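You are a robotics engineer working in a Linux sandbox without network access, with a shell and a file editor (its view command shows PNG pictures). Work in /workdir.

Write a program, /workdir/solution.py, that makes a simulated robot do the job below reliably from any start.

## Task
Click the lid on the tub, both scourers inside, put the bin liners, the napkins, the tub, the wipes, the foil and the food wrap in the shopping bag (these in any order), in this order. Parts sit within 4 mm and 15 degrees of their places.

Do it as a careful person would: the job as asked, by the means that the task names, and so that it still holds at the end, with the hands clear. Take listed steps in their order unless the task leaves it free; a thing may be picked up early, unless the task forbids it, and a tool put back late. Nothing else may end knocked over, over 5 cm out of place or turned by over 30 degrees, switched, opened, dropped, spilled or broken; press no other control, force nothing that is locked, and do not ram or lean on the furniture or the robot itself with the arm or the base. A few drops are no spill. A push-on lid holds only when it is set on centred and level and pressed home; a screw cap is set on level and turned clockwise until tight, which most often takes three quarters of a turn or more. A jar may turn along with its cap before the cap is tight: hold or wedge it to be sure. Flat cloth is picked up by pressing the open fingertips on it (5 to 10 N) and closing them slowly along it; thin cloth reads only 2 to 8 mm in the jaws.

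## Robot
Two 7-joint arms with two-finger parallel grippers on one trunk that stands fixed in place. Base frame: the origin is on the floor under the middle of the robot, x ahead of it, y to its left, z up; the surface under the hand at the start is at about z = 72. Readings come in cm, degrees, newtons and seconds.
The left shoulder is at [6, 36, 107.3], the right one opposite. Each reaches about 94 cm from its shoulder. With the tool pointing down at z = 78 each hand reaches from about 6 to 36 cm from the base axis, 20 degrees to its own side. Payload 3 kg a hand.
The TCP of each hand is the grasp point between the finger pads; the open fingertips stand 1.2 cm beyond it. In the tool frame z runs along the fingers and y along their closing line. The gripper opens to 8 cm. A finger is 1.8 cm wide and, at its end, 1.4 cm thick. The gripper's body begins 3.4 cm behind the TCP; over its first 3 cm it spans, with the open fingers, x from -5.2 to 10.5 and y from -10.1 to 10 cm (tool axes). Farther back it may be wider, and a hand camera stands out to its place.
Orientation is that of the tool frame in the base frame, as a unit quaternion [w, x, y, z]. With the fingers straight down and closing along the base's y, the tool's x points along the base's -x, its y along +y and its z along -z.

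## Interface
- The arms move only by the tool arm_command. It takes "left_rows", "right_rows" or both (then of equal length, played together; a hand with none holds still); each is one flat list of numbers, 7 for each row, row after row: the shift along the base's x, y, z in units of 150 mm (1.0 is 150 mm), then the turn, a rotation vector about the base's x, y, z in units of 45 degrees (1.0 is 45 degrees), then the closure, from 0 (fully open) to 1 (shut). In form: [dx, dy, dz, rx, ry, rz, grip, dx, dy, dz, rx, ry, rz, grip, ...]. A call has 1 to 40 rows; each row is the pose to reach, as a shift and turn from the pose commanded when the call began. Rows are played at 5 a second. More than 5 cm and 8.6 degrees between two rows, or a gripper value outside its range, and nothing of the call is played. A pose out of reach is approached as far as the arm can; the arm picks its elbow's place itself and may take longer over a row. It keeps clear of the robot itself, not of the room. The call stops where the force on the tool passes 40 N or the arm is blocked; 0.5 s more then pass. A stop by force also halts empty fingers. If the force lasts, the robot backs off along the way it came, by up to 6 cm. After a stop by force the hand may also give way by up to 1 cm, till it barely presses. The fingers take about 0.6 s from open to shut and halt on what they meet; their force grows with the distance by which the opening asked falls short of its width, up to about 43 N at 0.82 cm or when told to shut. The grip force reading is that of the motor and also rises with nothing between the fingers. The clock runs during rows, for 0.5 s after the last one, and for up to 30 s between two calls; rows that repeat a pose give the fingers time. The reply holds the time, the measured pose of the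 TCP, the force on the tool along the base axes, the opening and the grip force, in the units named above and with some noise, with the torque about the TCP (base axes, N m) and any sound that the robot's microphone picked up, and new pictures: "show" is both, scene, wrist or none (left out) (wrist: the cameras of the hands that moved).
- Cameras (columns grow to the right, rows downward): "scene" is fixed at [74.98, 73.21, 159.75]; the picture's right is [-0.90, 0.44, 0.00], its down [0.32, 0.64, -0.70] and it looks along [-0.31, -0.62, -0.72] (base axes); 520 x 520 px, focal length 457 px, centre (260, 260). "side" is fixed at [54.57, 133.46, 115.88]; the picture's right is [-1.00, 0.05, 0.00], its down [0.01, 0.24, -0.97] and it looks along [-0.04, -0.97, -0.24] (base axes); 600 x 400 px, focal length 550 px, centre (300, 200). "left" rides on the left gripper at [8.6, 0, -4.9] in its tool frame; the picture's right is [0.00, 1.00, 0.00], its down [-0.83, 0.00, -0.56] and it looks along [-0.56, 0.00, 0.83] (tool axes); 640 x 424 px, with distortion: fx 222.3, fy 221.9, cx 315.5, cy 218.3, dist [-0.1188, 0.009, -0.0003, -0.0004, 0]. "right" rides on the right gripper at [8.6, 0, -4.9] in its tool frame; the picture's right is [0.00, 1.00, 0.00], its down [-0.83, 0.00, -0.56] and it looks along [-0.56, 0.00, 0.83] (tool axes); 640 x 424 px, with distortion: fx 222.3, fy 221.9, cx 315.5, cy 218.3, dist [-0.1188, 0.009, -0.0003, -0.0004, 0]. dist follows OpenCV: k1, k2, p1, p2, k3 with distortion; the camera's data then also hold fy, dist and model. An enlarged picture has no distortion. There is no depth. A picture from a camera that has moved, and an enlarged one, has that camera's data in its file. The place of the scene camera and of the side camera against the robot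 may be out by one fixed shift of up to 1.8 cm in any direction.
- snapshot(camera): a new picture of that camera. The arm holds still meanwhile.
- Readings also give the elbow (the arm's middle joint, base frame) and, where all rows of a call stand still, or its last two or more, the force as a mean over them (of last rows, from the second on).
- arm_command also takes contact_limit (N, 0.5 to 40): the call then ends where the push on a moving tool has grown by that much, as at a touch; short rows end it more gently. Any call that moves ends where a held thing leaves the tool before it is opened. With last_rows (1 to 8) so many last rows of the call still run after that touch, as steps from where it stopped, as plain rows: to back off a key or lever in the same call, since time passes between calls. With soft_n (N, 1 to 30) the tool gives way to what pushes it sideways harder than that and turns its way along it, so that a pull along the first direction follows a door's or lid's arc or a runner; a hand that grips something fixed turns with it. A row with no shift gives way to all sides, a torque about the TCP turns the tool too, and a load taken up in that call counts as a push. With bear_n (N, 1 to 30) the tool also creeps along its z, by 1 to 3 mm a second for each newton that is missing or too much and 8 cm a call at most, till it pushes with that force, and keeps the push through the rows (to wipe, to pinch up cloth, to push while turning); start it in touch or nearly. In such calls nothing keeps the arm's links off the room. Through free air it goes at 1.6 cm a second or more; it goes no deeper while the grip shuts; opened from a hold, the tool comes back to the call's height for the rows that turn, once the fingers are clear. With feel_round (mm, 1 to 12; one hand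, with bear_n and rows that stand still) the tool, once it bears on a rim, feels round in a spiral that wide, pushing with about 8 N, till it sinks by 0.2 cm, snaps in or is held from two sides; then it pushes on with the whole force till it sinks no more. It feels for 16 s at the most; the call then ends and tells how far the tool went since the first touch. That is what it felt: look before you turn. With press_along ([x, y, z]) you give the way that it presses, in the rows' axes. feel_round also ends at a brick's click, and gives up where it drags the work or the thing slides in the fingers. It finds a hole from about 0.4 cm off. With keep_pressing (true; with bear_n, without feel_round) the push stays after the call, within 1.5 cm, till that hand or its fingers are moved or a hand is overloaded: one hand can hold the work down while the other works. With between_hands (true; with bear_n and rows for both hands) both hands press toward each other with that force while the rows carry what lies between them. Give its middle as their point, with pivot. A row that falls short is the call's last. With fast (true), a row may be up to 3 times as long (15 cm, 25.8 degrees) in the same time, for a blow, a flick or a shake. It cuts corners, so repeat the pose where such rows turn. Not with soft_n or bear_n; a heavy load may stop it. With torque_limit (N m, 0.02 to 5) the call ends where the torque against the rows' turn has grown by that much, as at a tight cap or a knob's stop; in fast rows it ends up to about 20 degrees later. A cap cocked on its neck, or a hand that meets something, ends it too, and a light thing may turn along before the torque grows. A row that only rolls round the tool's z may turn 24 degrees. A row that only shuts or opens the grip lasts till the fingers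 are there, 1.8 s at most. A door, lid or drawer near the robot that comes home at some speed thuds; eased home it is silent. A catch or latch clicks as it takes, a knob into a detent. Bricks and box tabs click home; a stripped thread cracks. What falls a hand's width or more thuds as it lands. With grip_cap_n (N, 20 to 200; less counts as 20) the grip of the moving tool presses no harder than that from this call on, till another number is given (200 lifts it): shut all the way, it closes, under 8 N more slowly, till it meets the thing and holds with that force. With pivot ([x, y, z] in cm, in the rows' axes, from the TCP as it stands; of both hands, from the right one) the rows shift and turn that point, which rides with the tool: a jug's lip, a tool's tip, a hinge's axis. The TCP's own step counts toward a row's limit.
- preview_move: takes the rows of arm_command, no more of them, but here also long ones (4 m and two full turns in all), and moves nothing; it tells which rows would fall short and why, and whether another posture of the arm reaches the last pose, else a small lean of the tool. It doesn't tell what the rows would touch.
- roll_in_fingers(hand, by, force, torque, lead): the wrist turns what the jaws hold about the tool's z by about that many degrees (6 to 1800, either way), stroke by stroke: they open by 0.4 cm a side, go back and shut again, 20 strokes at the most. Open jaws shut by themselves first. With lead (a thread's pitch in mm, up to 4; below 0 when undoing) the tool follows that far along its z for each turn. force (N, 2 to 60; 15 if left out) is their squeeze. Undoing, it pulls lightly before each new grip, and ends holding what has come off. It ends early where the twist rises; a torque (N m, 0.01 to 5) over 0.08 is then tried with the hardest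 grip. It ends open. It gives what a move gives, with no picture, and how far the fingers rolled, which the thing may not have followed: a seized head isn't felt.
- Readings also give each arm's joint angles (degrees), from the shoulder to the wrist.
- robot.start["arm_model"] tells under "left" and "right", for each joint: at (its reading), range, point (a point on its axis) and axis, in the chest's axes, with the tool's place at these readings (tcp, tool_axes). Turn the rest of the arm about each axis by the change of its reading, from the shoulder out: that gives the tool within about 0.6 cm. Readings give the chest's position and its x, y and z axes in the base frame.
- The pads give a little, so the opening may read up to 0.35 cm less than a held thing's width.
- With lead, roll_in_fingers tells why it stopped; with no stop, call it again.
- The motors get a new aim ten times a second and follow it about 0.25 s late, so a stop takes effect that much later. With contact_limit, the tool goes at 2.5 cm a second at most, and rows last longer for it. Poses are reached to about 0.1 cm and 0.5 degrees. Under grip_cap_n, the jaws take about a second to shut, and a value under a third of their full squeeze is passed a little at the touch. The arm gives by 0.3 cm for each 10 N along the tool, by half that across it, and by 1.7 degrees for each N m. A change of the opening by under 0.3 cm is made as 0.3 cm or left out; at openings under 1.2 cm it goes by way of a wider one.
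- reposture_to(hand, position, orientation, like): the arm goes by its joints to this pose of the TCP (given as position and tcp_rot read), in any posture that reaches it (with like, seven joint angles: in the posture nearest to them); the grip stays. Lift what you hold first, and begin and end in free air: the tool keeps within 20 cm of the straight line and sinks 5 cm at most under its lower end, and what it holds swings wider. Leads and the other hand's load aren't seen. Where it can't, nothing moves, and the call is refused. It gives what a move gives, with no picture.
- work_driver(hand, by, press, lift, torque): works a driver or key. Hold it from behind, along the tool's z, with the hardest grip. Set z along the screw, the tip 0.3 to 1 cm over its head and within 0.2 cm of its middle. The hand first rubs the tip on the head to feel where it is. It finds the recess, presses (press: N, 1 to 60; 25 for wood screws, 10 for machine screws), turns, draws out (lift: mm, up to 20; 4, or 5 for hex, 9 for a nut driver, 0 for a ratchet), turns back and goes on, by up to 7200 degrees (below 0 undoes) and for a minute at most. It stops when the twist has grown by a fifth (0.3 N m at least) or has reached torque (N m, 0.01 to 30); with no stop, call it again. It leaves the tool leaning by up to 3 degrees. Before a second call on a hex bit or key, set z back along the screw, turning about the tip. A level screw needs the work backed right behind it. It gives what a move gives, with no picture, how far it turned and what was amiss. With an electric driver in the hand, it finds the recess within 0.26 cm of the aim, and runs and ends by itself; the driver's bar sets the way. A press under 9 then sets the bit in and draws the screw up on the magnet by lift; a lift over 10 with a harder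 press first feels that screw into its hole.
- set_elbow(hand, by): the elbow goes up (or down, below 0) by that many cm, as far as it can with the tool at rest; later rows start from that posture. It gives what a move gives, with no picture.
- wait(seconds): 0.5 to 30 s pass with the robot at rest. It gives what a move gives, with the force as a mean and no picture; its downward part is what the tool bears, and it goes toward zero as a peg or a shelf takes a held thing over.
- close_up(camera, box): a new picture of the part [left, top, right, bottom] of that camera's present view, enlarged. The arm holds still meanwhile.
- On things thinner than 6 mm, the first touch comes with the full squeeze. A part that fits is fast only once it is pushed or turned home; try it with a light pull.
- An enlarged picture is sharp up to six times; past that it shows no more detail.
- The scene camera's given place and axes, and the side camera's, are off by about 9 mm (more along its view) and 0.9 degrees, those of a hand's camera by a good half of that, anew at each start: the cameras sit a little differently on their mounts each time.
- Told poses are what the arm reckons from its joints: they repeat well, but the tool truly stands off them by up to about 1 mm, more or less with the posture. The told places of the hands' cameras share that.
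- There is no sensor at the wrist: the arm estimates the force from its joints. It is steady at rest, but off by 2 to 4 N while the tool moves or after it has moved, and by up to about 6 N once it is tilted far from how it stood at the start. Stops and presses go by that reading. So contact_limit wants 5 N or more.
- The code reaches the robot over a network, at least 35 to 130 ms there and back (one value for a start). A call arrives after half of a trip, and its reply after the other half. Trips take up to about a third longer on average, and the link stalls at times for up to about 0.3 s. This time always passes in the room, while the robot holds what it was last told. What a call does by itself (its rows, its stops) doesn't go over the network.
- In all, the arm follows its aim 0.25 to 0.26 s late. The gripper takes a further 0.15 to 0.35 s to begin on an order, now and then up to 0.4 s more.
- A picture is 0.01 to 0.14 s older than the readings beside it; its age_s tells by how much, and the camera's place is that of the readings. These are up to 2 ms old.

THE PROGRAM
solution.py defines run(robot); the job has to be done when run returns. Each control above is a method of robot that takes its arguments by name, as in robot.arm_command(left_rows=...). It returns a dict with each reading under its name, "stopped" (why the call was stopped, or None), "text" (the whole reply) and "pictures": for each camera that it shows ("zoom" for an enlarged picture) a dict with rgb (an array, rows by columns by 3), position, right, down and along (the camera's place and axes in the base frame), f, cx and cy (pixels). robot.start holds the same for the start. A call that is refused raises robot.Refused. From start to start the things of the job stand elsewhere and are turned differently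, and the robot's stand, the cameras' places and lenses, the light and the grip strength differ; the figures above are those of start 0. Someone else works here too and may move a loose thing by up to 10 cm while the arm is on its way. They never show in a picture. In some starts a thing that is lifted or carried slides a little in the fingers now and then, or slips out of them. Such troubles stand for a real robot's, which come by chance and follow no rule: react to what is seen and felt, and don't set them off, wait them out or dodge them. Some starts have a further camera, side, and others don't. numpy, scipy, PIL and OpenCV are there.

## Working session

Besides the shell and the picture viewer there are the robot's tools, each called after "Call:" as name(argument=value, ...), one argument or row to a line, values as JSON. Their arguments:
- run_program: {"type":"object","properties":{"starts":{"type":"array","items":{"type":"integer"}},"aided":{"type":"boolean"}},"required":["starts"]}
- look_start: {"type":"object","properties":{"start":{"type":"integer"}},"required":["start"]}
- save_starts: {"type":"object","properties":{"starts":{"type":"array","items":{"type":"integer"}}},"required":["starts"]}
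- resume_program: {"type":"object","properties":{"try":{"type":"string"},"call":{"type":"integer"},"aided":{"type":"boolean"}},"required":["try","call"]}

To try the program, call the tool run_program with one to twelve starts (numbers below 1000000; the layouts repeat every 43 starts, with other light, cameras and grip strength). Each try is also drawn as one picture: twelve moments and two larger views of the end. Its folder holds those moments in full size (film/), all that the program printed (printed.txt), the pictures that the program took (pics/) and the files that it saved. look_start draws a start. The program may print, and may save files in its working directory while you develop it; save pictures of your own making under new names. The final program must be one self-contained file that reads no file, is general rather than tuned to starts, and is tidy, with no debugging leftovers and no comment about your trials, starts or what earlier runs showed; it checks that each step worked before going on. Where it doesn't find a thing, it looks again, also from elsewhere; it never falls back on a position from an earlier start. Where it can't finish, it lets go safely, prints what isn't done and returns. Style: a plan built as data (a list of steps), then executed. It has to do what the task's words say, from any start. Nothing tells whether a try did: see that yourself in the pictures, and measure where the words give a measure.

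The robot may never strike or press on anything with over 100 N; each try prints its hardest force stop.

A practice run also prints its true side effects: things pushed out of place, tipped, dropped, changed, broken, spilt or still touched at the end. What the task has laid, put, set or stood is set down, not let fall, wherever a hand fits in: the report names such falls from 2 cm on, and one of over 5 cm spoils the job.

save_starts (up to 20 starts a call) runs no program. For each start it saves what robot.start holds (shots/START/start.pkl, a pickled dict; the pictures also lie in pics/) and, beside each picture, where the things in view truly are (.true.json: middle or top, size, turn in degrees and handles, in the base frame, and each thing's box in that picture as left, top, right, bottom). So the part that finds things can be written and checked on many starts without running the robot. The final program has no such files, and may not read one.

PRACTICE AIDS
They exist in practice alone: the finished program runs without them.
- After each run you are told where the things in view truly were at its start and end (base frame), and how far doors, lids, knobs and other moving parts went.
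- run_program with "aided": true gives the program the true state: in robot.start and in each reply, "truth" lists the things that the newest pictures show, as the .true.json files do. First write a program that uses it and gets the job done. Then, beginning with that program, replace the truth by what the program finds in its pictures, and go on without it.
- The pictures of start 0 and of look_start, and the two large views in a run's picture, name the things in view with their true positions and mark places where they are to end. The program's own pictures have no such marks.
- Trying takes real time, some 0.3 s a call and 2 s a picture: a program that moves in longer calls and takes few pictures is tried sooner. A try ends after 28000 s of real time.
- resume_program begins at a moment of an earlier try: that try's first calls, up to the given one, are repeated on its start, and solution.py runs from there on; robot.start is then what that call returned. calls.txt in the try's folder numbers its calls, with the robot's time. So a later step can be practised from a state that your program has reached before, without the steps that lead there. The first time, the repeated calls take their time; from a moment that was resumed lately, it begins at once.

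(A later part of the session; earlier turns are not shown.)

```bash
cd /workdir; cat src/a_geometry.py src/b_world.py
```

```text
"""Close the scourer tub and pack the shopping bag.

Lengths are in cm, angles in degrees, forces in N, all in the robot's base frame.
"""
import heapq
import re
from collections import Counter
from dataclasses import dataclass, field, replace
from functools import lru_cache
from itertools import count, islice, product

import cv2
import numpy as np
from scipy import ndimage
from scipy.spatial.transform import Rotation

# --------------------------------------------------------------------------- shapes

TABLE_Z = 72.0
UP = np.array([0.0, 0.0, 1.0])
UNCHECKED = 1.0         # the doubt about a place that no picture has borne out yet
LOST = np.inf


def vec(*values):
    return np.array(values, float)


def unit(v):
    return v / np.linalg.norm(v)


def about(axis, degrees):
    """Rotation matrix about axis 0, 1 or 2."""
    c, s = np.cos(np.radians(degrees)), np.sin(np.radians(degrees))
    i, j = (axis + 1) % 3, (axis + 2) % 3
    m = np.eye(3)
    m[i, i], m[i, j], m[j, i], m[j, j] = c, -s, s, c
    return m


def heading(yaw):
    return about(2, yaw)[:, 0]


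def bearing(v):
    return np.degrees(np.arctan2(v[1], v[0]))


def nearest_turn(angle, to, period=360.0):
    return (angle - to + period / 2) % period - period / 2 + to


@lru_cache(maxsize=None)
def shell(xs, ys, zs, spacing):
    """Points on the surface of the box that spans the three ranges."""
    axes = [np.linspace(a, b, int(np.ceil(abs(b - a) / spacing)) + 1) for a, b in (xs, ys, zs)]
    points = np.array(list(product(*axes)))
    return points[((points == [xs[0], ys[0], zs[0]]) | (points == [xs[1], ys[1], zs[1]])).any(1)]


@dataclass(frozen=True, eq=False)
class Solid:
    """An upright box, or a roll lying along its length; yaw is the heading of the length."""
    centre: np.ndarray
    yaw: float
    size: np.ndarray
    roll: bool = False
    doubt: float = UNCHECKED

    @property
    def bottom(self):
        return self.centre[2] - self.size[2] / 2

    @property
    def top(self):
        return self.centre[2] + self.size[2] / 2

    def shifted(self, by):
        return replace(self, centre=self.centre + by)

    def outer(self, points):
        return np.asarray(points, float) @ about(2, self.yaw).T + self.centre

    def inner(self, points):
        return (np.asarray(points, float) - self.centre) @ about(2, self.yaw)

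    def surface(self, spacing=2.5):
        half = self.size / 2
        points = shell(*zip(-half, half), spacing).copy()
        if self.roll:
            points[:, 1:] *= half[1] / np.maximum(np.hypot(*points[:, 1:].T), half[1])[:, None]
        return self.outer(points)

    def distance(self, points):
        """Signed distance from each point to the surface."""
        q = np.abs(self.inner(points))
        if self.roll:
            q = np.stack([q[..., 0], np.hypot(q[..., 1], q[..., 2])], -1) - self.size[:2] / 2
        else:
            q = q - self.size / 2
        return np.linalg.norm(np.maximum(q, 0), axis=-1) + np.minimum(q.max(-1), 0)

    def hides(self, eye, points, margin=0.0):
        """Whether the box round the solid lies between the eye and each point."""
        start = self.inner(eye)
        faces = np.multiply.outer((-1, 1), self.size / 2 + margin) - start
        crossings = faces[:, None] / (self.inner(points) - start + 1e-9)
        return crossings.min(0).max(1).clip(0) < crossings.max(0).min(1).clip(max=1)

    def height_at(self, points):
        """Height of the upper side under each point; 0 beside the solid."""
        q = np.abs(self.inner(points))
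        half = self.size / 2
        rise = np.sqrt(np.maximum(half[1] ** 2 - q[:, 1] ** 2, 0)) if self.roll else half[2]
        return np.where((q[:, :2] < half[:2]).all(1), self.centre[2] + rise, 0.0)


def gap(points, solids):
    """Least distance from the points to any of the solids, counted up to 5 cm."""
    low, high = points.min(0) - 5.0, points.max(0) + 5.0
    near = [s for s in solids
            if np.linalg.norm(s.centre - s.centre.clip(low, high)) < np.linalg.norm(s.size) / 2]
    return min([5.0] + [solid.distance(points).min() for solid in near])


# --------------------------------------------------------------------------- the hand

FINGERS_DOWN = np.diag([-1.0, 1.0, -1.0])
MAX_OPENING = 8.0
FINGERTIP = 1.2
CAMERA_AT = vec(8.6, 0.0, -4.9)
HAND_BODY = np.vstack([
    shell((-2.0, 2.0), (-10.1, 10.1), (-6.0, -3.4), 2.1),
    shell((-2.8, 2.8), (-10.1, 10.1), (-11.0, -6.5), 2.9),
    shell((-5.2, -3.0), (-1.8, 1.8), (-9.0, -5.0), 2.2),
    shell((7.3, 10.5), (-1.3, 1.3), (-8.0, -4.3), 2.0),
    shell((-2.8, 2.8), (-9.0, 9.0), (-15.0, -12.0), 3.0),
    shell((-4.0, 4.0), (-4.0, 4.0), (-24.0, -15.0), 4.0)])
FINGER = np.array([(x, y, z)
                   for z, ys in ((1.2, (0, 0.7, 1.45)), (0.4, (0, 1.45)), (-0.45, (0, 1.45)),
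                                 (-1.3, (1.0, 2.0)), (-2.1, (1.2, 2.55)), (-3.4, (1.2, 2.55)))
                   for y in ys for x in (-0.9, 0.9)])
SHOULDERS = {'left': vec(6.0, 36.0, 107.3), 'right': vec(6.0, -36.0, 107.3)}
WRIST_MIDDLE = {'left': -45.0, 'right': 45.0}


@dataclass(frozen=True, eq=False)
class Pose:
    """A pose of the TCP. Pitch leans the hand about its closing line and raises the camera."""
    at: np.ndarray
    yaw: float
    pitch: float = 0.0
    roll: float = 0.0

    @property
    def axes(self):
        return about(2, self.yaw) @ about(0, self.roll) @ about(1, self.pitch) @ FINGERS_DOWN

    def shifted(self, by):
        return replace(self, at=self.at + by)

    def raised(self, by):
        """The pose lifted square to its closing line."""
        return self.shifted(by * (about(2, self.yaw) @ about(0, self.roll))[:, 2])

    def level_with(self, z):
        return replace(self, at=vec(self.at[0], self.at[1], z))

    def towards(self, other, t):
        return Pose(*(a + t * (b - a) for a, b in zip(vars(self).values(), vars(other).values())))

    def away_from(self, other):
        """Distance and turn between two poses."""
        turn = vec(self.yaw - other.yaw, self.pitch - other.pitch, self.roll - other.roll)
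        return np.linalg.norm(self.at - other.at), np.linalg.norm(turn)

    def is_near(self, other, distance, turn):
        return all(np.less(self.away_from(other), (distance, turn)))

    def fingers(self, opening):
        finger = FINGER + [0, opening / 2, 0]
        return np.vstack([finger, finger * [1, -1, 1]]) @ self.axes.T + self.at

    def wrist(self, hand):
        """Centre of the wrist, and the way from the shoulder to it across the tool."""
        along = self.axes[:, 2]
        flange = self.at - 21.0 * along
        out = flange - SHOULDERS[hand]
        out = unit(out - along * (out @ along))
        return flange - 8.8 * out, out

    def body(self, hand):
        centre, out = self.wrist(hand)
        along = self.axes[:, 2]
        housing = centre + np.array(list(product((-5, 0, 5), (-5, 0, 5), (4.5,)))) @ [
            out, np.cross(along, out), along]
        return np.vstack([HAND_BODY @ self.axes.T + self.at, housing])

    def twist(self, hand):
        """How far the last joint is turned from the middle of its range."""
        out, axes = self.wrist(hand)[1], self.axes
        return nearest_turn(np.degrees(np.arctan2(-out @ axes[:, 1], -out @ axes[:, 0])) - WRIST_MIDDLE[hand], 0)

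    def wound(self, hand):
        """The same pose, with its yaw counted the way the last joint can turn."""
        yaw = bearing(self.at - SHOULDERS[hand]) + WRIST_MIDDLE[hand] + self.twist(hand)
        return replace(self, yaw=nearest_turn(self.yaw, yaw))

    def strain(self, hand):
        """0 for an easy pose, over 1 for one that the arm cannot take."""
        stretch = np.linalg.norm(self.wrist(hand)[0] - SHOULDERS[hand])
        return max(0.0, (stretch - 62.0) / 9.3, (26.0 - stretch) / 6.5, (abs(self.twist(hand)) - 120.0) / 34.0)


# --------------------------------------------------------------------------- the things

@dataclass(frozen=True)
class Kind:
    size: tuple
    depth: float            # how far under its top the TCP takes it
    roll: bool = False
    squeeze: float = None   # how far the jaws press into a thing that gives
    tilt: float = 0.0       # how far off level it is carried

    def at(self, x, y, yaw, bottom=TABLE_Z):
        return Solid(vec(x, y, bottom + self.size[2] / 2), yaw, vec(*self.size), self.roll)


KINDS = {
    'tub': Kind((10.8, 5.8, 2.1), 0.5),
    'lid': Kind((10.8, 5.8, 2.9), 0.7, squeeze=0.25),
    'closed tub': Kind((10.8, 5.8, 4.4), 0.8, squeeze=0.25, tilt=15.0),
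    'first scourer': Kind((4.2, 4.2, 3.4), 0.8),
    'second scourer': Kind((4.2, 4.2, 3.4), 0.8),
    'bin liners': Kind((8.5, 5.2, 5.2), 2.0, roll=True),
    'napkins': Kind((11.0, 5.6, 4.2), 1.4, squeeze=1.2),
    'wipes': Kind((12.7, 5.9, 3.3), 1.3, squeeze=1.2),
    'foil': Kind((21.5, 4.2, 4.2), 0.9),
    'food wrap': Kind((21.0, 4.2, 4.2), 1.5, roll=True),
}
SCOURERS = ('first scourer', 'second scourer')
POCKET_OFFSET = 2.38        # of each pocket from the middle of the tub
POCKET_FLOOR = 0.4
TABLE = Kind((55.0, 120.0, 0.0), 0.0)
BAG = Kind((22.0, 32.0, 18.0), 0.0)
BAG_FLOOR = 0.3
HANDLE_SIZE = vec(13.6, 14.4, 6.0)
TRAVEL_Z = 98.0
# A slot is x, y and heading in the bag's frame, and the height of its layer. The hand is nearly
# as wide as the bag, so the things lie crosswise in three layers about the middle. The tub
# comes last, since a push on it or on what it lies on can spring its lid.
SLOTS = {
    'food wrap': (0.5, -6.9, 39, 0.0),
    'bin liners': (-2.8, 8.0, 44, 0.0),
    'foil': (0.0, 0.8, 42, 0.0),
    'wipes': (0.8, -4.7, 170, 4.2),
    'napkins': (4.1, 2.6, 0, 4.2),
    'closed tub': (1.2, -1.0, 45, 8.4),
}


class Setback(Exception):
    """Something went wrong that another try may put right; a suspect is a thing to find anew."""

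    def __init__(self, message, suspect=None):
        super().__init__(message)
        self.suspect = suspect


@dataclass
class World:
    """What the robot believes about the table."""
    table: Solid = None
    bag: Solid = None
    loose: dict = field(default_factory=dict)       # things on the table
    packed: dict = field(default_factory=dict)      # things in the bag, in the bag's frame
    seated: dict = field(default_factory=dict)      # scourers in the tub: -1 or 1, the end
    covered: bool = False                           # whether the lid lies on the tub
    handle_out: bool = False                        # whether the bag's opening is free

    def knows(self, name):
        return name in self.loose and self.loose[name].doubt < LOST

    def lose(self, name, near):
        """The thing is to be looked for; till it is found, its last place is kept clear of."""
        self.loose[name] = replace(KINDS[name].at(*near.centre[:2], near.yaw), doubt=LOST)

    def cover(self):
        tub = self.loose.pop('tub')
        self.loose['closed tub'] = KINDS['closed tub'].at(*tub.centre[:2], tub.yaw)
        self.covered = True

    def uncover(self):
        whole = self.loose.pop('closed tub')
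        self.lose('tub', whole)
        self.lose('lid', whole)
        self.covered = False

    def unbagged(self):
        """The names of the things that should be lying about or be in a hand."""
        merged = ('tub', 'lid') if self.covered else ('closed tub',)
        return [name for name in KINDS if name not in (*merged, *self.seated, *self.packed)]

    def pocket(self, end):
        """Where a scourer sits in that end of the tub."""
        tub = self.loose['tub']
        return KINDS[SCOURERS[0]].at(*tub.outer([end * POCKET_OFFSET, 0, 0])[:2], tub.yaw, tub.bottom + POCKET_FLOOR)

    def from_bag(self, solid):
        return replace(solid, centre=self.bag.outer(solid.centre), yaw=solid.yaw + self.bag.yaw)

    def pack(self, name, solid):
        self.packed[name] = replace(solid, centre=self.bag.inner(solid.centre),
                                    yaw=solid.yaw - self.bag.yaw)

    def contents(self):
        return [self.from_bag(solid) for solid in self.packed.values()]

    def handles(self):
        """The room that the handles take when both hang outwards."""
        reach = (BAG.size[0] + HANDLE_SIZE[0]) / 2
        return [self.from_bag(Solid(vec(side * reach, 0, 7.5), 0.0, HANDLE_SIZE)) for side in (-1, 1)]

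    def furniture(self):
        """The sill along the table's far edge and the window behind it, with a margin."""
        edge = self.table.size[0] / 2
        return [Solid(self.table.outer([edge + start + 20, 0, 0]), self.table.yaw, vec(40, 400, 2 * height))
                for start, height in ((-0.5, 5.7), (3.5, 150.0))]

    def others(self, *names):
        solids = [solid for name, solid in self.loose.items() if name not in names]
        if 'tub' in self.loose and 'tub' not in names:
            solids += [self.pocket(end) for end in self.seated.values()]
        return solids

    def obstacles(self, *names):
        return self.others(*names) + [replace(self.bag, size=self.bag.size + 0.6)] + self.furniture()

    def on_table(self, solid, margin):
        corners = self.table.inner(solid.surface(50.0))[:, :2]
        return (np.abs(corners) < self.table.size[:2] / 2 - margin).all()

    def room_in_bag(self, points):
        """Least distance from the points under the rim to the bag's walls."""
        inside = self.bag.inner(points[points[:, 2] < self.bag.top + 0.5])
        return (self.bag.size[:2] / 2 - 0.1 - np.abs(inside[:, :2])).min(initial=5.0)

    def rested_in_bag(self, solid, unevenness):
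        """The solid lowered onto what is in the bag, and how far its middle is from tipping."""
        under = solid.outer(solid.size * shell((-0.5, 0.5), (-0.5, 0.5), (0.0, 0.0), 0.06))
        heights = np.max([np.full(len(under), TABLE_Z + BAG_FLOOR)]
                         + [other.height_at(under) for other in self.contents()], axis=0)
        support = cv2.convexHull(under[heights > heights.max() - unevenness, :2].astype(np.float32))
        margin = cv2.pointPolygonTest(support, tuple(solid.centre[:2]), True)
        return solid.shifted(UP * (heights.max() - solid.bottom)), margin
```

```bash
cd /workdir; cat src/c_planner.py
```

```text
# --------------------------------------------------------------------------- planning

@dataclass(frozen=True)
class Grip:
    """How the hand sits on a level thing: along it, over its middle, and leaning."""
    along: float
    rise: float
    pitch: float
    tilt: float = 0.0       # how much further the hand leans once the thing is lifted

    def carrying(self, solid):
        """The grip on a level stand-in for the tilted thing, which reaches as low as its low end."""
        along, _, rise = about(1, self.tilt) @ vec(self.along, 0, self.rise)
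        return Grip(along, rise + solid.size[0] / 2 * np.sin(np.radians(abs(self.tilt))), self.pitch + self.tilt)

    def offset(self, yaw, roll):
        return about(2, yaw) @ about(0, roll) @ vec(self.along, 0, self.rise)

    def pose(self, solid, yaw, roll=0.0):
        return Pose(solid.centre + self.offset(yaw, roll), yaw, self.pitch, roll)

    def held(self, solid, pose):
        """Where the solid is with the hand at that pose."""
        return replace(solid, centre=pose.at - self.offset(pose.yaw, pose.roll), yaw=pose.yaw)


@dataclass(frozen=True, eq=False)
class Goal:
    """A place for a thing; `beside` names the things that it is meant to touch there."""
    solid: Solid
    cost: float = 0.0
    in_bag: bool = False
    beside: tuple = ()


@dataclass(frozen=True, eq=False)
class Way:
    """Four poses that lead from the travel height down to a thing or its place."""
    cost: float
    hand: str
    high: Pose
    hover: Pose
    near: Pose
    end: Pose
    opening: float
    grip: Grip = None
    goal: Goal = None

    @property
    def poses(self):
        return [self.high, self.hover, self.near, self.end]


PITCHES = (0, 15, -15, 28, -28, 40, 50)
ROLLS = (0, 10, -10, 20, -20, 29, -29)
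SIDESTEPS = [vec(0, 0, 0)] + [8.0 * heading(angle) for angle in range(0, 360, 45)]


def tightness(clearance):
    return 4.0 * max(0.0, 1.2 - clearance) ** 2 if clearance > 0.05 else np.inf


def effort(hand, poses):
    strain = max(pose.strain(hand) for pose in poses)
    return 2.0 * strain ** 6 if strain < 1.0 else np.inf


def cheapest_first(rough, work_out):
    """Yield work_out(option) by rising cost, given (lower bound of the cost, option) pairs."""
    order = count()
    heap = sorted((cost, next(order), False, option) for cost, option in rough if cost < np.inf)
    while heap:
        cost, _, done, option = heapq.heappop(heap)
        if done:
            yield cost, option
            continue
        extra, result = work_out(option)
        if extra < np.inf:
            heapq.heappush(heap, (cost + extra, next(order), True, result))


def between(start, end, spacing=3.5, angle=15.0):
    distance, turn = start.away_from(end)
    steps = int(np.ceil(max(distance / spacing, turn / angle, 1.0)))
    return [start.towards(end, (i + 1) / steps) for i in range(steps)]


class Planner:
    """Chooses hands, grips and ways that stay clear of everything the world knows of."""

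    def __init__(self, world, arms):
        self.world, self.arms = world, arms

    def detour(self, hand, pose):
        distance, turn = self.arms.pose[hand].away_from(pose.wound(hand))
        return 0.004 * distance + 0.002 * turn

    def swept(self, hand, poses, opening, load=None):
        """Points of the hand, and of the (grip, solid) that it holds, at all the poses."""
        points = [part for pose in poses for part in (pose.body(hand), pose.fingers(opening))]
        if load:
            points += [load[0].held(load[1], pose).surface() for pose in poses]
        return np.vstack(points)

    def brushing(self, points):
        """Cost of coming close to the handles, which give way."""
        depth = 0.0
        for handle in self.world.handles():
            level = handle.inner(points[(points[:, 2] > handle.bottom) & (points[:, 2] < handle.top + 3)])
            depth = (handle.size[:2] / 2 + 1.0 - np.abs(level[:, :2])).min(1).max(initial=depth)
        return 0.5 * depth + 0.1 * depth ** 2

    def way_down(self, hand, end, opening, obstacles, load=None):
        """The best way from the travel height to a pose near the table."""
        def work_out(option):
            step, unwind = option
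            near = replace(end.raised(3.6), pitch=end.pitch + (load[0].tilt if load else 0.0))
            hover = replace(near, at=near.at + 3.6 * UP + step, yaw=near.yaw - unwind)
            high = hover.level_with(TRAVEL_Z)
            poses = [end, near] + between(near, hover) + between(hover, high)
            cost = effort(hand, poses)
            if cost < np.inf:
                points = self.swept(hand, poses[2:], opening, load)
                cost += tightness(gap(points, obstacles)) + self.brushing(
                    np.vstack([points, end.body(hand), near.body(hand)]))
            return cost, (high, hover, near, end)

        twist = end.twist(hand)
        unwinds = (0.0, 20 * np.sign(twist)) if abs(twist) > 135 else (0.0,)
        rough = [(0.5 * step.any() + 0.04 * abs(unwind), (step, unwind)) for step in SIDESTEPS for unwind in unwinds]
        cost, poses = next(cheapest_first(rough, work_out), (np.inf, [end] * 4))
        return Way(cost, hand, *poses, opening)

    def way_on_table(self, hand, grip, solid, end, ignored):
        """The way to take a solid from the table or to set it down there."""
        obstacles = self.world.obstacles(*ignored)
        skew = 0.0 if solid.size[0] == solid.size[1] else np.radians(nearest_turn(end.yaw - solid.yaw, 0, 180))
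        width = solid.size[1] / np.cos(skew) + 1.8 * np.tan(abs(skew))
        body, fingers = end.body(hand), end.fingers(width)
        over_table = (fingers[:, 2].min() - TABLE_Z - 0.12) / max(0.01, np.sin(np.radians(abs(end.roll))))
        slack = min(1.3, (MAX_OPENING - width) / 2, gap(fingers, obstacles) / 2 + 0.1, over_table)
        clearance = min(gap(body, obstacles), gap(body, [solid]) + 0.4, body[:, 2].min() - TABLE_Z)
        cost = tightness(clearance) + tightness(slack + 0.15)
        if cost == np.inf or slack < 0.25:
            return Way(np.inf, hand, *[end] * 4, width)
        way = self.way_down(hand, end, width + 2 * slack, obstacles, (grip, solid))
        return replace(way, cost=way.cost + cost, grip=grip)

    def way_in_bag(self, hand, grip, solid, end):
        """The way to set a solid down in the bag: in through the middle, then aside."""
        opening = solid.size[1] + 0.7
        contents = self.world.contents()
        body, fingers = end.body(hand), end.fingers(opening)
        outline = np.vstack([body, fingers, solid.surface()])
        clearance = min(self.world.room_in_bag(outline), gap(body, contents + [solid]) + 0.2,
                        gap(fingers, contents) + 0.4, body[:, 2].min() - TABLE_Z - BAG_FLOOR)
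        if clearance < 0.05:
            return Way(np.inf, hand, *[end] * 4, opening)
        inward = (self.world.bag.centre - solid.centre) * [1, 1, 0]
        step = max((inward * part for part in (0.0, 0.15, 0.3)),
                   key=lambda step: self.world.room_in_bag(outline + step))
        clear_of = max([solid.bottom] + [other.top for other in contents])
        near = end.shifted(UP * max(2.0, clear_of + 0.8 - solid.bottom))
        hover = near.shifted(step + UP)
        high = hover.level_with(TRAVEL_Z)
        cost = tightness(clearance) + effort(hand, [high, hover, end])
        return Way(cost, hand, high, hover, near, end, opening, grip)

    def ways_to_put(self, name, hand, grip, goals):
        """Ways to set down the thing as it is held, the best first."""
        def work_out(option):
            goal, flip, roll = option
            end = grip.pose(goal.solid, goal.solid.yaw + flip, roll).wound(hand)
            if end.strain(hand) > 1.0:
                return np.inf, None
            if goal.in_bag:
                way = self.way_in_bag(hand, grip, goal.solid, end)
            else:
                way = self.way_on_table(hand, grip, goal.solid, end, (name,) + goal.beside)
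            return way.cost + self.detour(hand, end), replace(way, goal=goal)

        rough = [(goal.cost + 0.01 * abs(roll), (goal, flip, roll))
                 for goal, flip in product(goals, (0, 180))
                 for roll in (ROLLS if goal.solid.roll and goal.in_bag else (0,))]
        return (replace(way, cost=cost) for cost, way in cheapest_first(rough, work_out))

    def ways_to_take(self, name, solid, goals=None, like=None):
        """Ways to take the thing, with the cost of going on to a goal; `like` keeps to a grip.

        A thing taken askew stays partly so in the jaws, which will only do for a free spot.
        """
        @lru_cache(maxsize=None)
        def onward(hand, grip):
            return next(self.ways_to_put(name, hand, grip.carrying(solid), goals), None)

        def work_out(option):
            hand, grip, yaw, roll, skew = option
            end = replace(grip.pose(solid, yaw, roll), yaw=yaw + skew).wound(hand)
            if end.strain(hand) > 1.0:
                return np.inf, None
            take = self.way_on_table(hand, grip, solid, end, (name,))
            cost = take.cost + self.detour(hand, end)
            if goals is None or cost == np.inf:
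                return cost, take
            put = onward(hand, grip)
            return (cost + put.cost if put else np.inf), take

        kind, is_round = KINDS[name], name in SCOURERS
        yaws = range(0, 360, 30) if is_round else (solid.yaw, solid.yaw + 180)
        spare = max(solid.size[0] / 2 - 2.45, 0)
        shifts = [side * s for s in (1.2, 3.0, 5.0) if s <= spare for side in (1, -1)] + [0.0]
        exact = is_round or any(goal.in_bag or goal.beside for goal in goals or ())
        styles = list(product(shifts, PITCHES, (0,) if exact else (0, 24, -24), (0.0,)))
        if kind.tilt:
            styles = [(0.0, 0, 0, kind.tilt), (0.0, 0, 0, -kind.tilt)]
        rough = []
        for hand, (shift, pitch, skew, tilt) in product(SHOULDERS, styles):
            grip = Grip(shift, solid.size[2] / 2 - kind.depth + 0.3 * bool(skew), pitch, tilt)
            if like and (hand, grip) != (like.hand, like.grip):
                continue
            for yaw, roll in product(yaws, ROLLS if solid.roll else (0,)):
                cost = 0.04 * abs(pitch) + 0.03 * abs(roll) + 0.3 * abs(shift) + 0.15 * abs(skew)
                rough.append((cost + 0.3 * (hand != self.arms.working), (hand, grip, yaw, roll, skew)))
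        return cheapest_first(rough, work_out)

    def first_followable(self, ways, lead=()):
        """The first way that the arm can really follow; ways like a refused one are passed over."""
        refused = []
        for way in islice(ways, 60):
            if any(way.hand == other.hand and way.end.is_near(other.end, 8.0, 15.0) for other in refused):
                continue
            if self.arms.can_follow(way.hand, [*lead, *way.poses]):
                return way
            refused.append(way)
            if len(refused) == 6:
                break
        return None

    def transfer(self, name, goals, limit=np.inf, like=None):
        """The best way to take the thing such that it can go on to a goal, or None."""
        solid = self.world.loose[name]
        for cost, take in islice(self.ways_to_take(name, solid, goals, like), 12):
            if cost > (like.cost + 1.5 if like else limit):
                break
            if self.arms.can_follow(take.hand, take.poses) and self.first_followable(
                    self.ways_to_put(name, take.hand, take.grip.carrying(solid), goals), take.poses + [take.high]):
                return replace(take, cost=cost)
        return self.transfer(name, goals, limit) if like else None

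    def placement(self, name, hand, grip, goals):
        return self.first_followable(self.ways_to_put(name, hand, grip, goals))

    def ways_straight_down(self, name, solid, hands, depth):
        """Upright ways onto the middle of the solid, the best first."""
        grip = Grip(0.0, solid.size[2] / 2 - depth, 0.0)
        ends = [(hand, grip.pose(solid, solid.yaw + flip).wound(hand)) for hand in hands for flip in (0, 180)]
        ways = [self.way_on_table(hand, grip, solid, end, (name,)) for hand, end in ends if end.strain(hand) < 1]
        return sorted((way for way in ways if way.cost < np.inf),
                      key=lambda way: way.cost + self.detour(way.hand, way.end))

    def bag_goals(self, name, anywhere=False):
        """Steady places in the bag near the thing's slot."""
        solid, (x, y, yaw, height) = KINDS[name].at(0, 0, 0), SLOTS[name]
        xs, ys, turns = (0, 0.8, -0.8), (0, 0.8, -0.8), (0, 7, -7)
        places = [(x + dx, y + dy, yaw + turn) for dx, dy, turn in product(xs, ys, turns)]
        if anywhere:
            places = product(np.arange(-4.5, 5, 1.5), np.arange(-9, 9.1, 1.5), range(0, 180, 15))
        goals = []
        for u, v, angle in places:
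            there = self.world.from_bag(replace(solid, centre=vec(u, v, 0), yaw=angle))
            clearance = self.world.room_in_bag(there.surface(50.0))
            if clearance < 0.2:
                continue
            there, margin = self.world.rested_in_bag(there, 1.2 if KINDS[name].tilt else 0.35)
            over = max(0.0, there.bottom - TABLE_Z - BAG_FLOOR - height)
            off = np.hypot(u - x, v - y) + 0.1 * abs(nearest_turn(angle, yaw, 180) - yaw)
            cost = min(1.2 * off, 3.0) + over + tightness(margin / 1.6)
            if cost < np.inf and there.top < self.world.bag.top - 1:
                goals.append(Goal(there, cost, in_bag=True))
        return sorted(goals, key=lambda goal: goal.cost)[:60]

    def is_handy(self, name, solid, hand):
        """Whether that hand can come straight down on the solid with room to spare."""
        return any(way.cost < 1.5 and way.end.strain(hand) < 0.8
                   for way in self.ways_straight_down(name, solid, [hand], KINDS[name].depth))

    def free_spots(self, name, solid, hands):
        """Places on the table, near where the solid is, that are handy for one of the hands."""
        def work_out(there):
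            free = (self.world.on_table(there, 2.5)
                    and gap(there.surface(), self.world.obstacles(name)) > 2.5
                    and any(self.is_handy(name, there, hand) for hand in hands))
            return (0.0 if free else np.inf), there

        table = self.world.table
        xs, ys = (np.arange(-half + 6, half - 5, 4.0) for half in table.size[:2] / 2)
        rough = []
        for x, y, yaw in product(xs, ys, range(0, 180, 30)):
            there = replace(solid, centre=table.outer([x, y, solid.size[2] / 2]), yaw=yaw)
            rough.append((0.04 * np.linalg.norm((there.centre - solid.centre)[:2]), there))
        return [Goal(there, cost) for cost, there in islice(cheapest_first(rough, work_out), 80)]

    def shove(self, name):
        """A way down behind the thing, or into the tub's pockets, and a push that frees it."""
        solid = self.world.loose[name]
        firm = self.world.others(name) + self.world.furniture()
        yielding = [replace(self.world.bag, size=self.world.bag.size - 3.0)]

        def work_out(option):
            hand, end, push = option
            body = end.body(hand)
            points = np.vstack([body, end.fingers(opening)])
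            if body[:, 2].min() < TABLE_Z + 0.4 or gap(points, firm + yielding) < 0.1:
                return np.inf, None
            way = self.way_down(hand, end, opening, firm + yielding)
            cost = way.cost + 2.0 * max(0.0, 0.5 - gap(points, [self.world.bag]))
            cost += effort(hand, [end.shifted(push)])
            cost += tightness(gap(np.vstack([points + push, points + push + 6 * UP]), firm[-2:] + yielding))
            if cost == np.inf or not self.world.on_table(solid.shifted(push), 1.0):
                return np.inf, None
            return cost + onward(tuple(push)), (way, push)

        @lru_cache(maxsize=None)
        def onward(push):
            there = solid.shifted(push)
            crowding = max(0.0, 0.5 - gap(there.surface(1.5), self.world.others(name)))
            return 2.0 * crowding + next(self.ways_to_take(name, there), (np.inf,))[0]

        hollow = name == 'tub' and not self.world.seated
        opening = 3.4 if hollow else min(4.8, solid.size[0] - 3.0)
        rough = []
        for hand, side, flip, lean, length in product(SHOULDERS, (90, -90), (0, 180), (0, 15, 25, 35),
                                                      (4.0, 6.0, 8.5)):
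            direction = heading(solid.yaw + side)
            behind = solid.size[1] / 2 + 1.2 - 0.022 * lean - 0.3 * solid.roll
            height = solid.size[2] * 0.85 if solid.roll else max(2.3, solid.size[2] * 0.6)
            if hollow:
                behind, height = -0.022 * lean, 2.0
            at = solid.centre - behind * direction + UP * (height - solid.size[2] / 2)
            end = Pose(at, solid.yaw + side + flip, -lean if flip else lean).wound(hand)
            if end.strain(hand) < 1.0:
                rough.append((0.02 * lean + 0.15 * length, (hand, end, length * direction)))
        for _, (way, push) in islice(cheapest_first(rough, work_out), 8):
            if self.arms.can_follow(way.hand, way.poses + [way.end.shifted(push)]):
                return way, push
        return None

    def handle_arc(self):
        """A hand and the poses that swing the near handle from over the opening to outside."""
        arc = [(14.5, 100, 0), (14.5, 85.4, 0), (10, 93, 0.1), (4, 97.5, 0.3), (-2, 98, 0.5), (-7, 95, 0.75),
               (-10, 91, 1), (-11, 88, 1), (-9, 102, 1)]
        bag = self.world.bag
        rough = []
        for hand, side, pitch, turned in product(SHOULDERS, (1, -1), (0, 20, -20), (False, True)):
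            first = Pose(bag.centre, bag.yaw + 90 * side, pitch, 20 * side).wound(hand)
            last = replace(first, roll=0)
            if turned:
                last = replace(last, yaw=first.yaw - 90 * side, pitch=45)
            poses = [replace(first.towards(last, t),
                             at=bag.outer([x - bag.size[0] / 2, 0, z - bag.centre[2]]))
                     for x, z, t in arc]
            cost = effort(hand, poses) + 0.1 * abs(pitch) + turned + self.detour(hand, poses[0])
            rough.append((cost, (hand, poses)))
        options = cheapest_first(rough, lambda option: (0.0 if self.arms.can_follow(*option) else np.inf,
                                                        option))
        return next(options, (None, None))[1]

    def viewpoint(self, target, height, slant, avoid):
        """A hand and a pose that look down at the target, away from earlier camera places."""
        rough = []
        for hand, back, yaw in product(SHOULDERS, (0.15, 0.3, 0.45, 0.6), range(0, 360, 30)):
            camera = vec(target[0], target[1], TABLE_Z + height) - back * height * heading(yaw)
            pose = Pose(camera - about(2, yaw) @ FINGERS_DOWN @ CAMERA_AT, yaw).wound(hand)
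            cost = effort(hand, [pose]) + 4 * abs(back - slant) + 2 * self.detour(hand, pose)
            cost += 0.3 * (hand != self.arms.working)
            cost += sum(0.15 * max(0.0, 20.0 - np.linalg.norm(camera - other)) for other in avoid)
            rough.append((cost, (hand, pose, camera)))

        def work_out(option):
            hand, pose, camera = option
            cost = 0.0
            if self.world.table:
                cost += tightness(gap(pose.body(hand), self.world.furniture()) - 2.0)
            if self.world.bag and self.world.bag.distance(target) > 0:
                sight = camera + np.linspace(0, 0.9, 30)[:, None] * (target - camera)
                cost += 1.5 * max(0.0, 2.0 - gap(sight, [self.world.bag]))
                cost += 0.4 * max(0.0, 2.0 - gap(sight, self.world.handles()))
            return cost, (hand, pose)

        options = (option for _, option in islice(cheapest_first(rough, work_out), 8))
        return next(((hand, pose) for hand, pose in options if self.arms.can_follow(hand, [pose])), None)

    def is_clear(self, hand, start, end, load):
        """Whether the hand may go straight from one pose to the other."""
        poses = between(start, end)
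        points = self.swept(hand, poses, self.arms.width(hand), load and (load.grip, load.solid))
        return (effort(hand, poses) < np.inf and gap(points, self.world.obstacles()) > 1.0
                and gap(points, self.world.handles()) > 0.5)
```

```bash
cd /workdir; cat src/d_arms.py
```

```text
# --------------------------------------------------------------------------- moving

GRIP_FORCE = 20
TOUCH_FORCE = 8
HOLDING_FORCE = 1.2
PARKED = {'left': Pose(vec(32, 48, 134), 0.0), 'right': Pose(vec(32, -48, 134), 0.0)}


class Arms:
    """Turns poses into rows and keeps the latest readings."""

    def __init__(self, robot):
        self.robot = robot
        self.closure = dict.fromkeys(SHOULDERS, 0.0)
        self.working = None     # the hand in use
        self.way = None         # the way that it has come down
        self.pose = {}
        self.sounds = []
        self.read(robot.start)

    def read(self, reply):
        self.reply = reply
        for line in reply['text'].splitlines():
            if line.startswith('heard'):
                self.sounds += re.findall('snap|pop', line)
        for hand in SHOULDERS:
            w, x, y, z = reply[hand + '_tcp_rot']
            turn = Rotation.from_quat([x, y, z, w]) * Rotation.from_matrix(FINGERS_DOWN.T)
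            yaw, roll, pitch = turn.as_euler('ZXY', degrees=True)
            self.pose[hand] = Pose(vec(*reply[hand + '_position']), yaw, pitch, roll).wound(hand)

    def width(self, hand):
        return self.reply[hand + '_grip_width']

    def holds(self, hand):
        return self.reply[hand + '_finger_force'] > HOLDING_FORCE and self.width(hand) > 3.0

    def rows(self, hand, poses):
        start = self.pose[hand]
        rows, last = [], np.zeros(3)
        for pose in poses:
            turn = Rotation.from_matrix(pose.axes @ start.axes.T).as_rotvec(degrees=True)
            if np.linalg.norm(turn - last) > 180:
                turn -= 360 * unit(turn)
            rows += [*(pose.at - start.at) / 15, *turn / 45, self.closure[hand]]
            last = turn
        return {hand + '_rows': [float(value) for value in rows]}

    def can_follow(self, hand, poses):
        """Whether that arm can go through the poses; the other is parked if it is in the way."""
        path, last = [], self.pose[hand]
        for pose in poses:
            path += between(last, pose, np.inf, 70.0)
            last = pose
        try:
            verdict = self.robot.preview_move(**self.rows(hand, path))['text']
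        except self.robot.Refused:
            return False
        if 'other arm' in verdict and hand != self.working:
            self.use(hand)
            return self.can_follow(hand, poses)
        return 'fall short' not in verdict

    def play(self, hand, poses, **options):
        """Play one row for each pose; returns why the arm stopped early, or None."""
        while poses:
            reach = [abs(pose.yaw - self.pose[hand].yaw) < 150 for pose in poses[:40]] + [False]
            batch = max(1, reach.index(False))
            self.read(self.robot.arm_command(**self.rows(hand, poses[:batch]), **options))
            stopped = self.reply['stopped']
            if stopped and 'left the tool' in stopped and self.holds(hand):
                batch = 1 + np.argmin([sum(pose.away_from(self.pose[hand])) for pose in poses[:batch]])
                poses.insert(batch, poses[batch - 1])
            elif stopped:
                return stopped
            poses = poses[batch:]
        return None

    def move(self, hand, *poses, step=4.5, **options):
        """Go through the poses, easing into each; returns why the arm stopped early, or None."""
        path, last = [], self.pose[hand]
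        for pose in poses:
            distance, turn = last.away_from(pose)
            needed = max(distance / step, turn / 7.0)
            if distance < 0.03 and turn < 0.2:
                continue
            for rows in count(1):
                pace = np.minimum(1.0, 0.5 * np.minimum(np.arange(rows) + 1, rows - np.arange(rows)))
                if pace.sum() >= needed:
                    break
            path += [last.towards(pose, t) for t in pace.cumsum() / pace.sum()]
            last = pose
        return self.play(hand, path, **options)

    def go(self, hand, *poses, step=4.5):
        """Move through free air."""
        stopped = self.move(hand, *poses, step=step)
        if stopped:
            raise Setback(f'the {hand} hand stopped: {stopped}')

    def feel(self, hand, pose, step=0.35, force=TOUCH_FORCE):
        """Move slowly till the pose or a touch; returns how far short of the pose the hand is."""
        self.move(hand, pose, step=step, contact_limit=force)
        return self.pose[hand].away_from(pose)[0]

    def open(self, hand, opening):
        closure = float(np.clip(1 - opening / MAX_OPENING, 0, 1))
        if abs(closure - self.closure[hand]) > 0.02:
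            self.closure[hand] = closure
            self.play(hand, [self.pose[hand]] * 2, grip_cap_n=GRIP_FORCE)

    def shut(self, hand):
        self.closure[hand] = 1.0
        self.play(hand, [self.pose[hand]] * 4, grip_cap_n=GRIP_FORCE)
        return self.width(hand)

    def clasp(self, hand, kind):
        """Close on a thing, only so far on one that gives; returns whether it is held."""
        if kind.squeeze is None:
            return abs(self.shut(hand) - kind.size[1] + 0.2) < 0.8
        self.open(hand, min(self.width(hand), kind.size[1] + 0.5))
        self.open(hand, kind.size[1] - kind.squeeze)
        return self.holds(hand)

    def leave(self):
        """Bring the working hand back up to the travel height, the way it came down."""
        hand = self.working
        if hand and self.pose[hand].at[2] < TRAVEL_Z - 1:
            pose = self.pose[hand]
            ahead = self.way.poses[-2::-1] if self.way else [pose.level_with(TRAVEL_Z)]
            self.go(hand, *[p for p in ahead if p.at[2] > pose.at[2] + 0.2], step=3.5)
        self.way = None

    def use(self, hand):
        """Make way for that hand by parking the other."""
        if hand != self.working:
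            self.leave()
            other = 'left' if hand == 'right' else 'right'
            self.go(other, PARKED[other])
            self.working = hand

    def travel(self, hand, pose):
        self.use(hand)
        self.leave()
        self.go(hand, pose)
```

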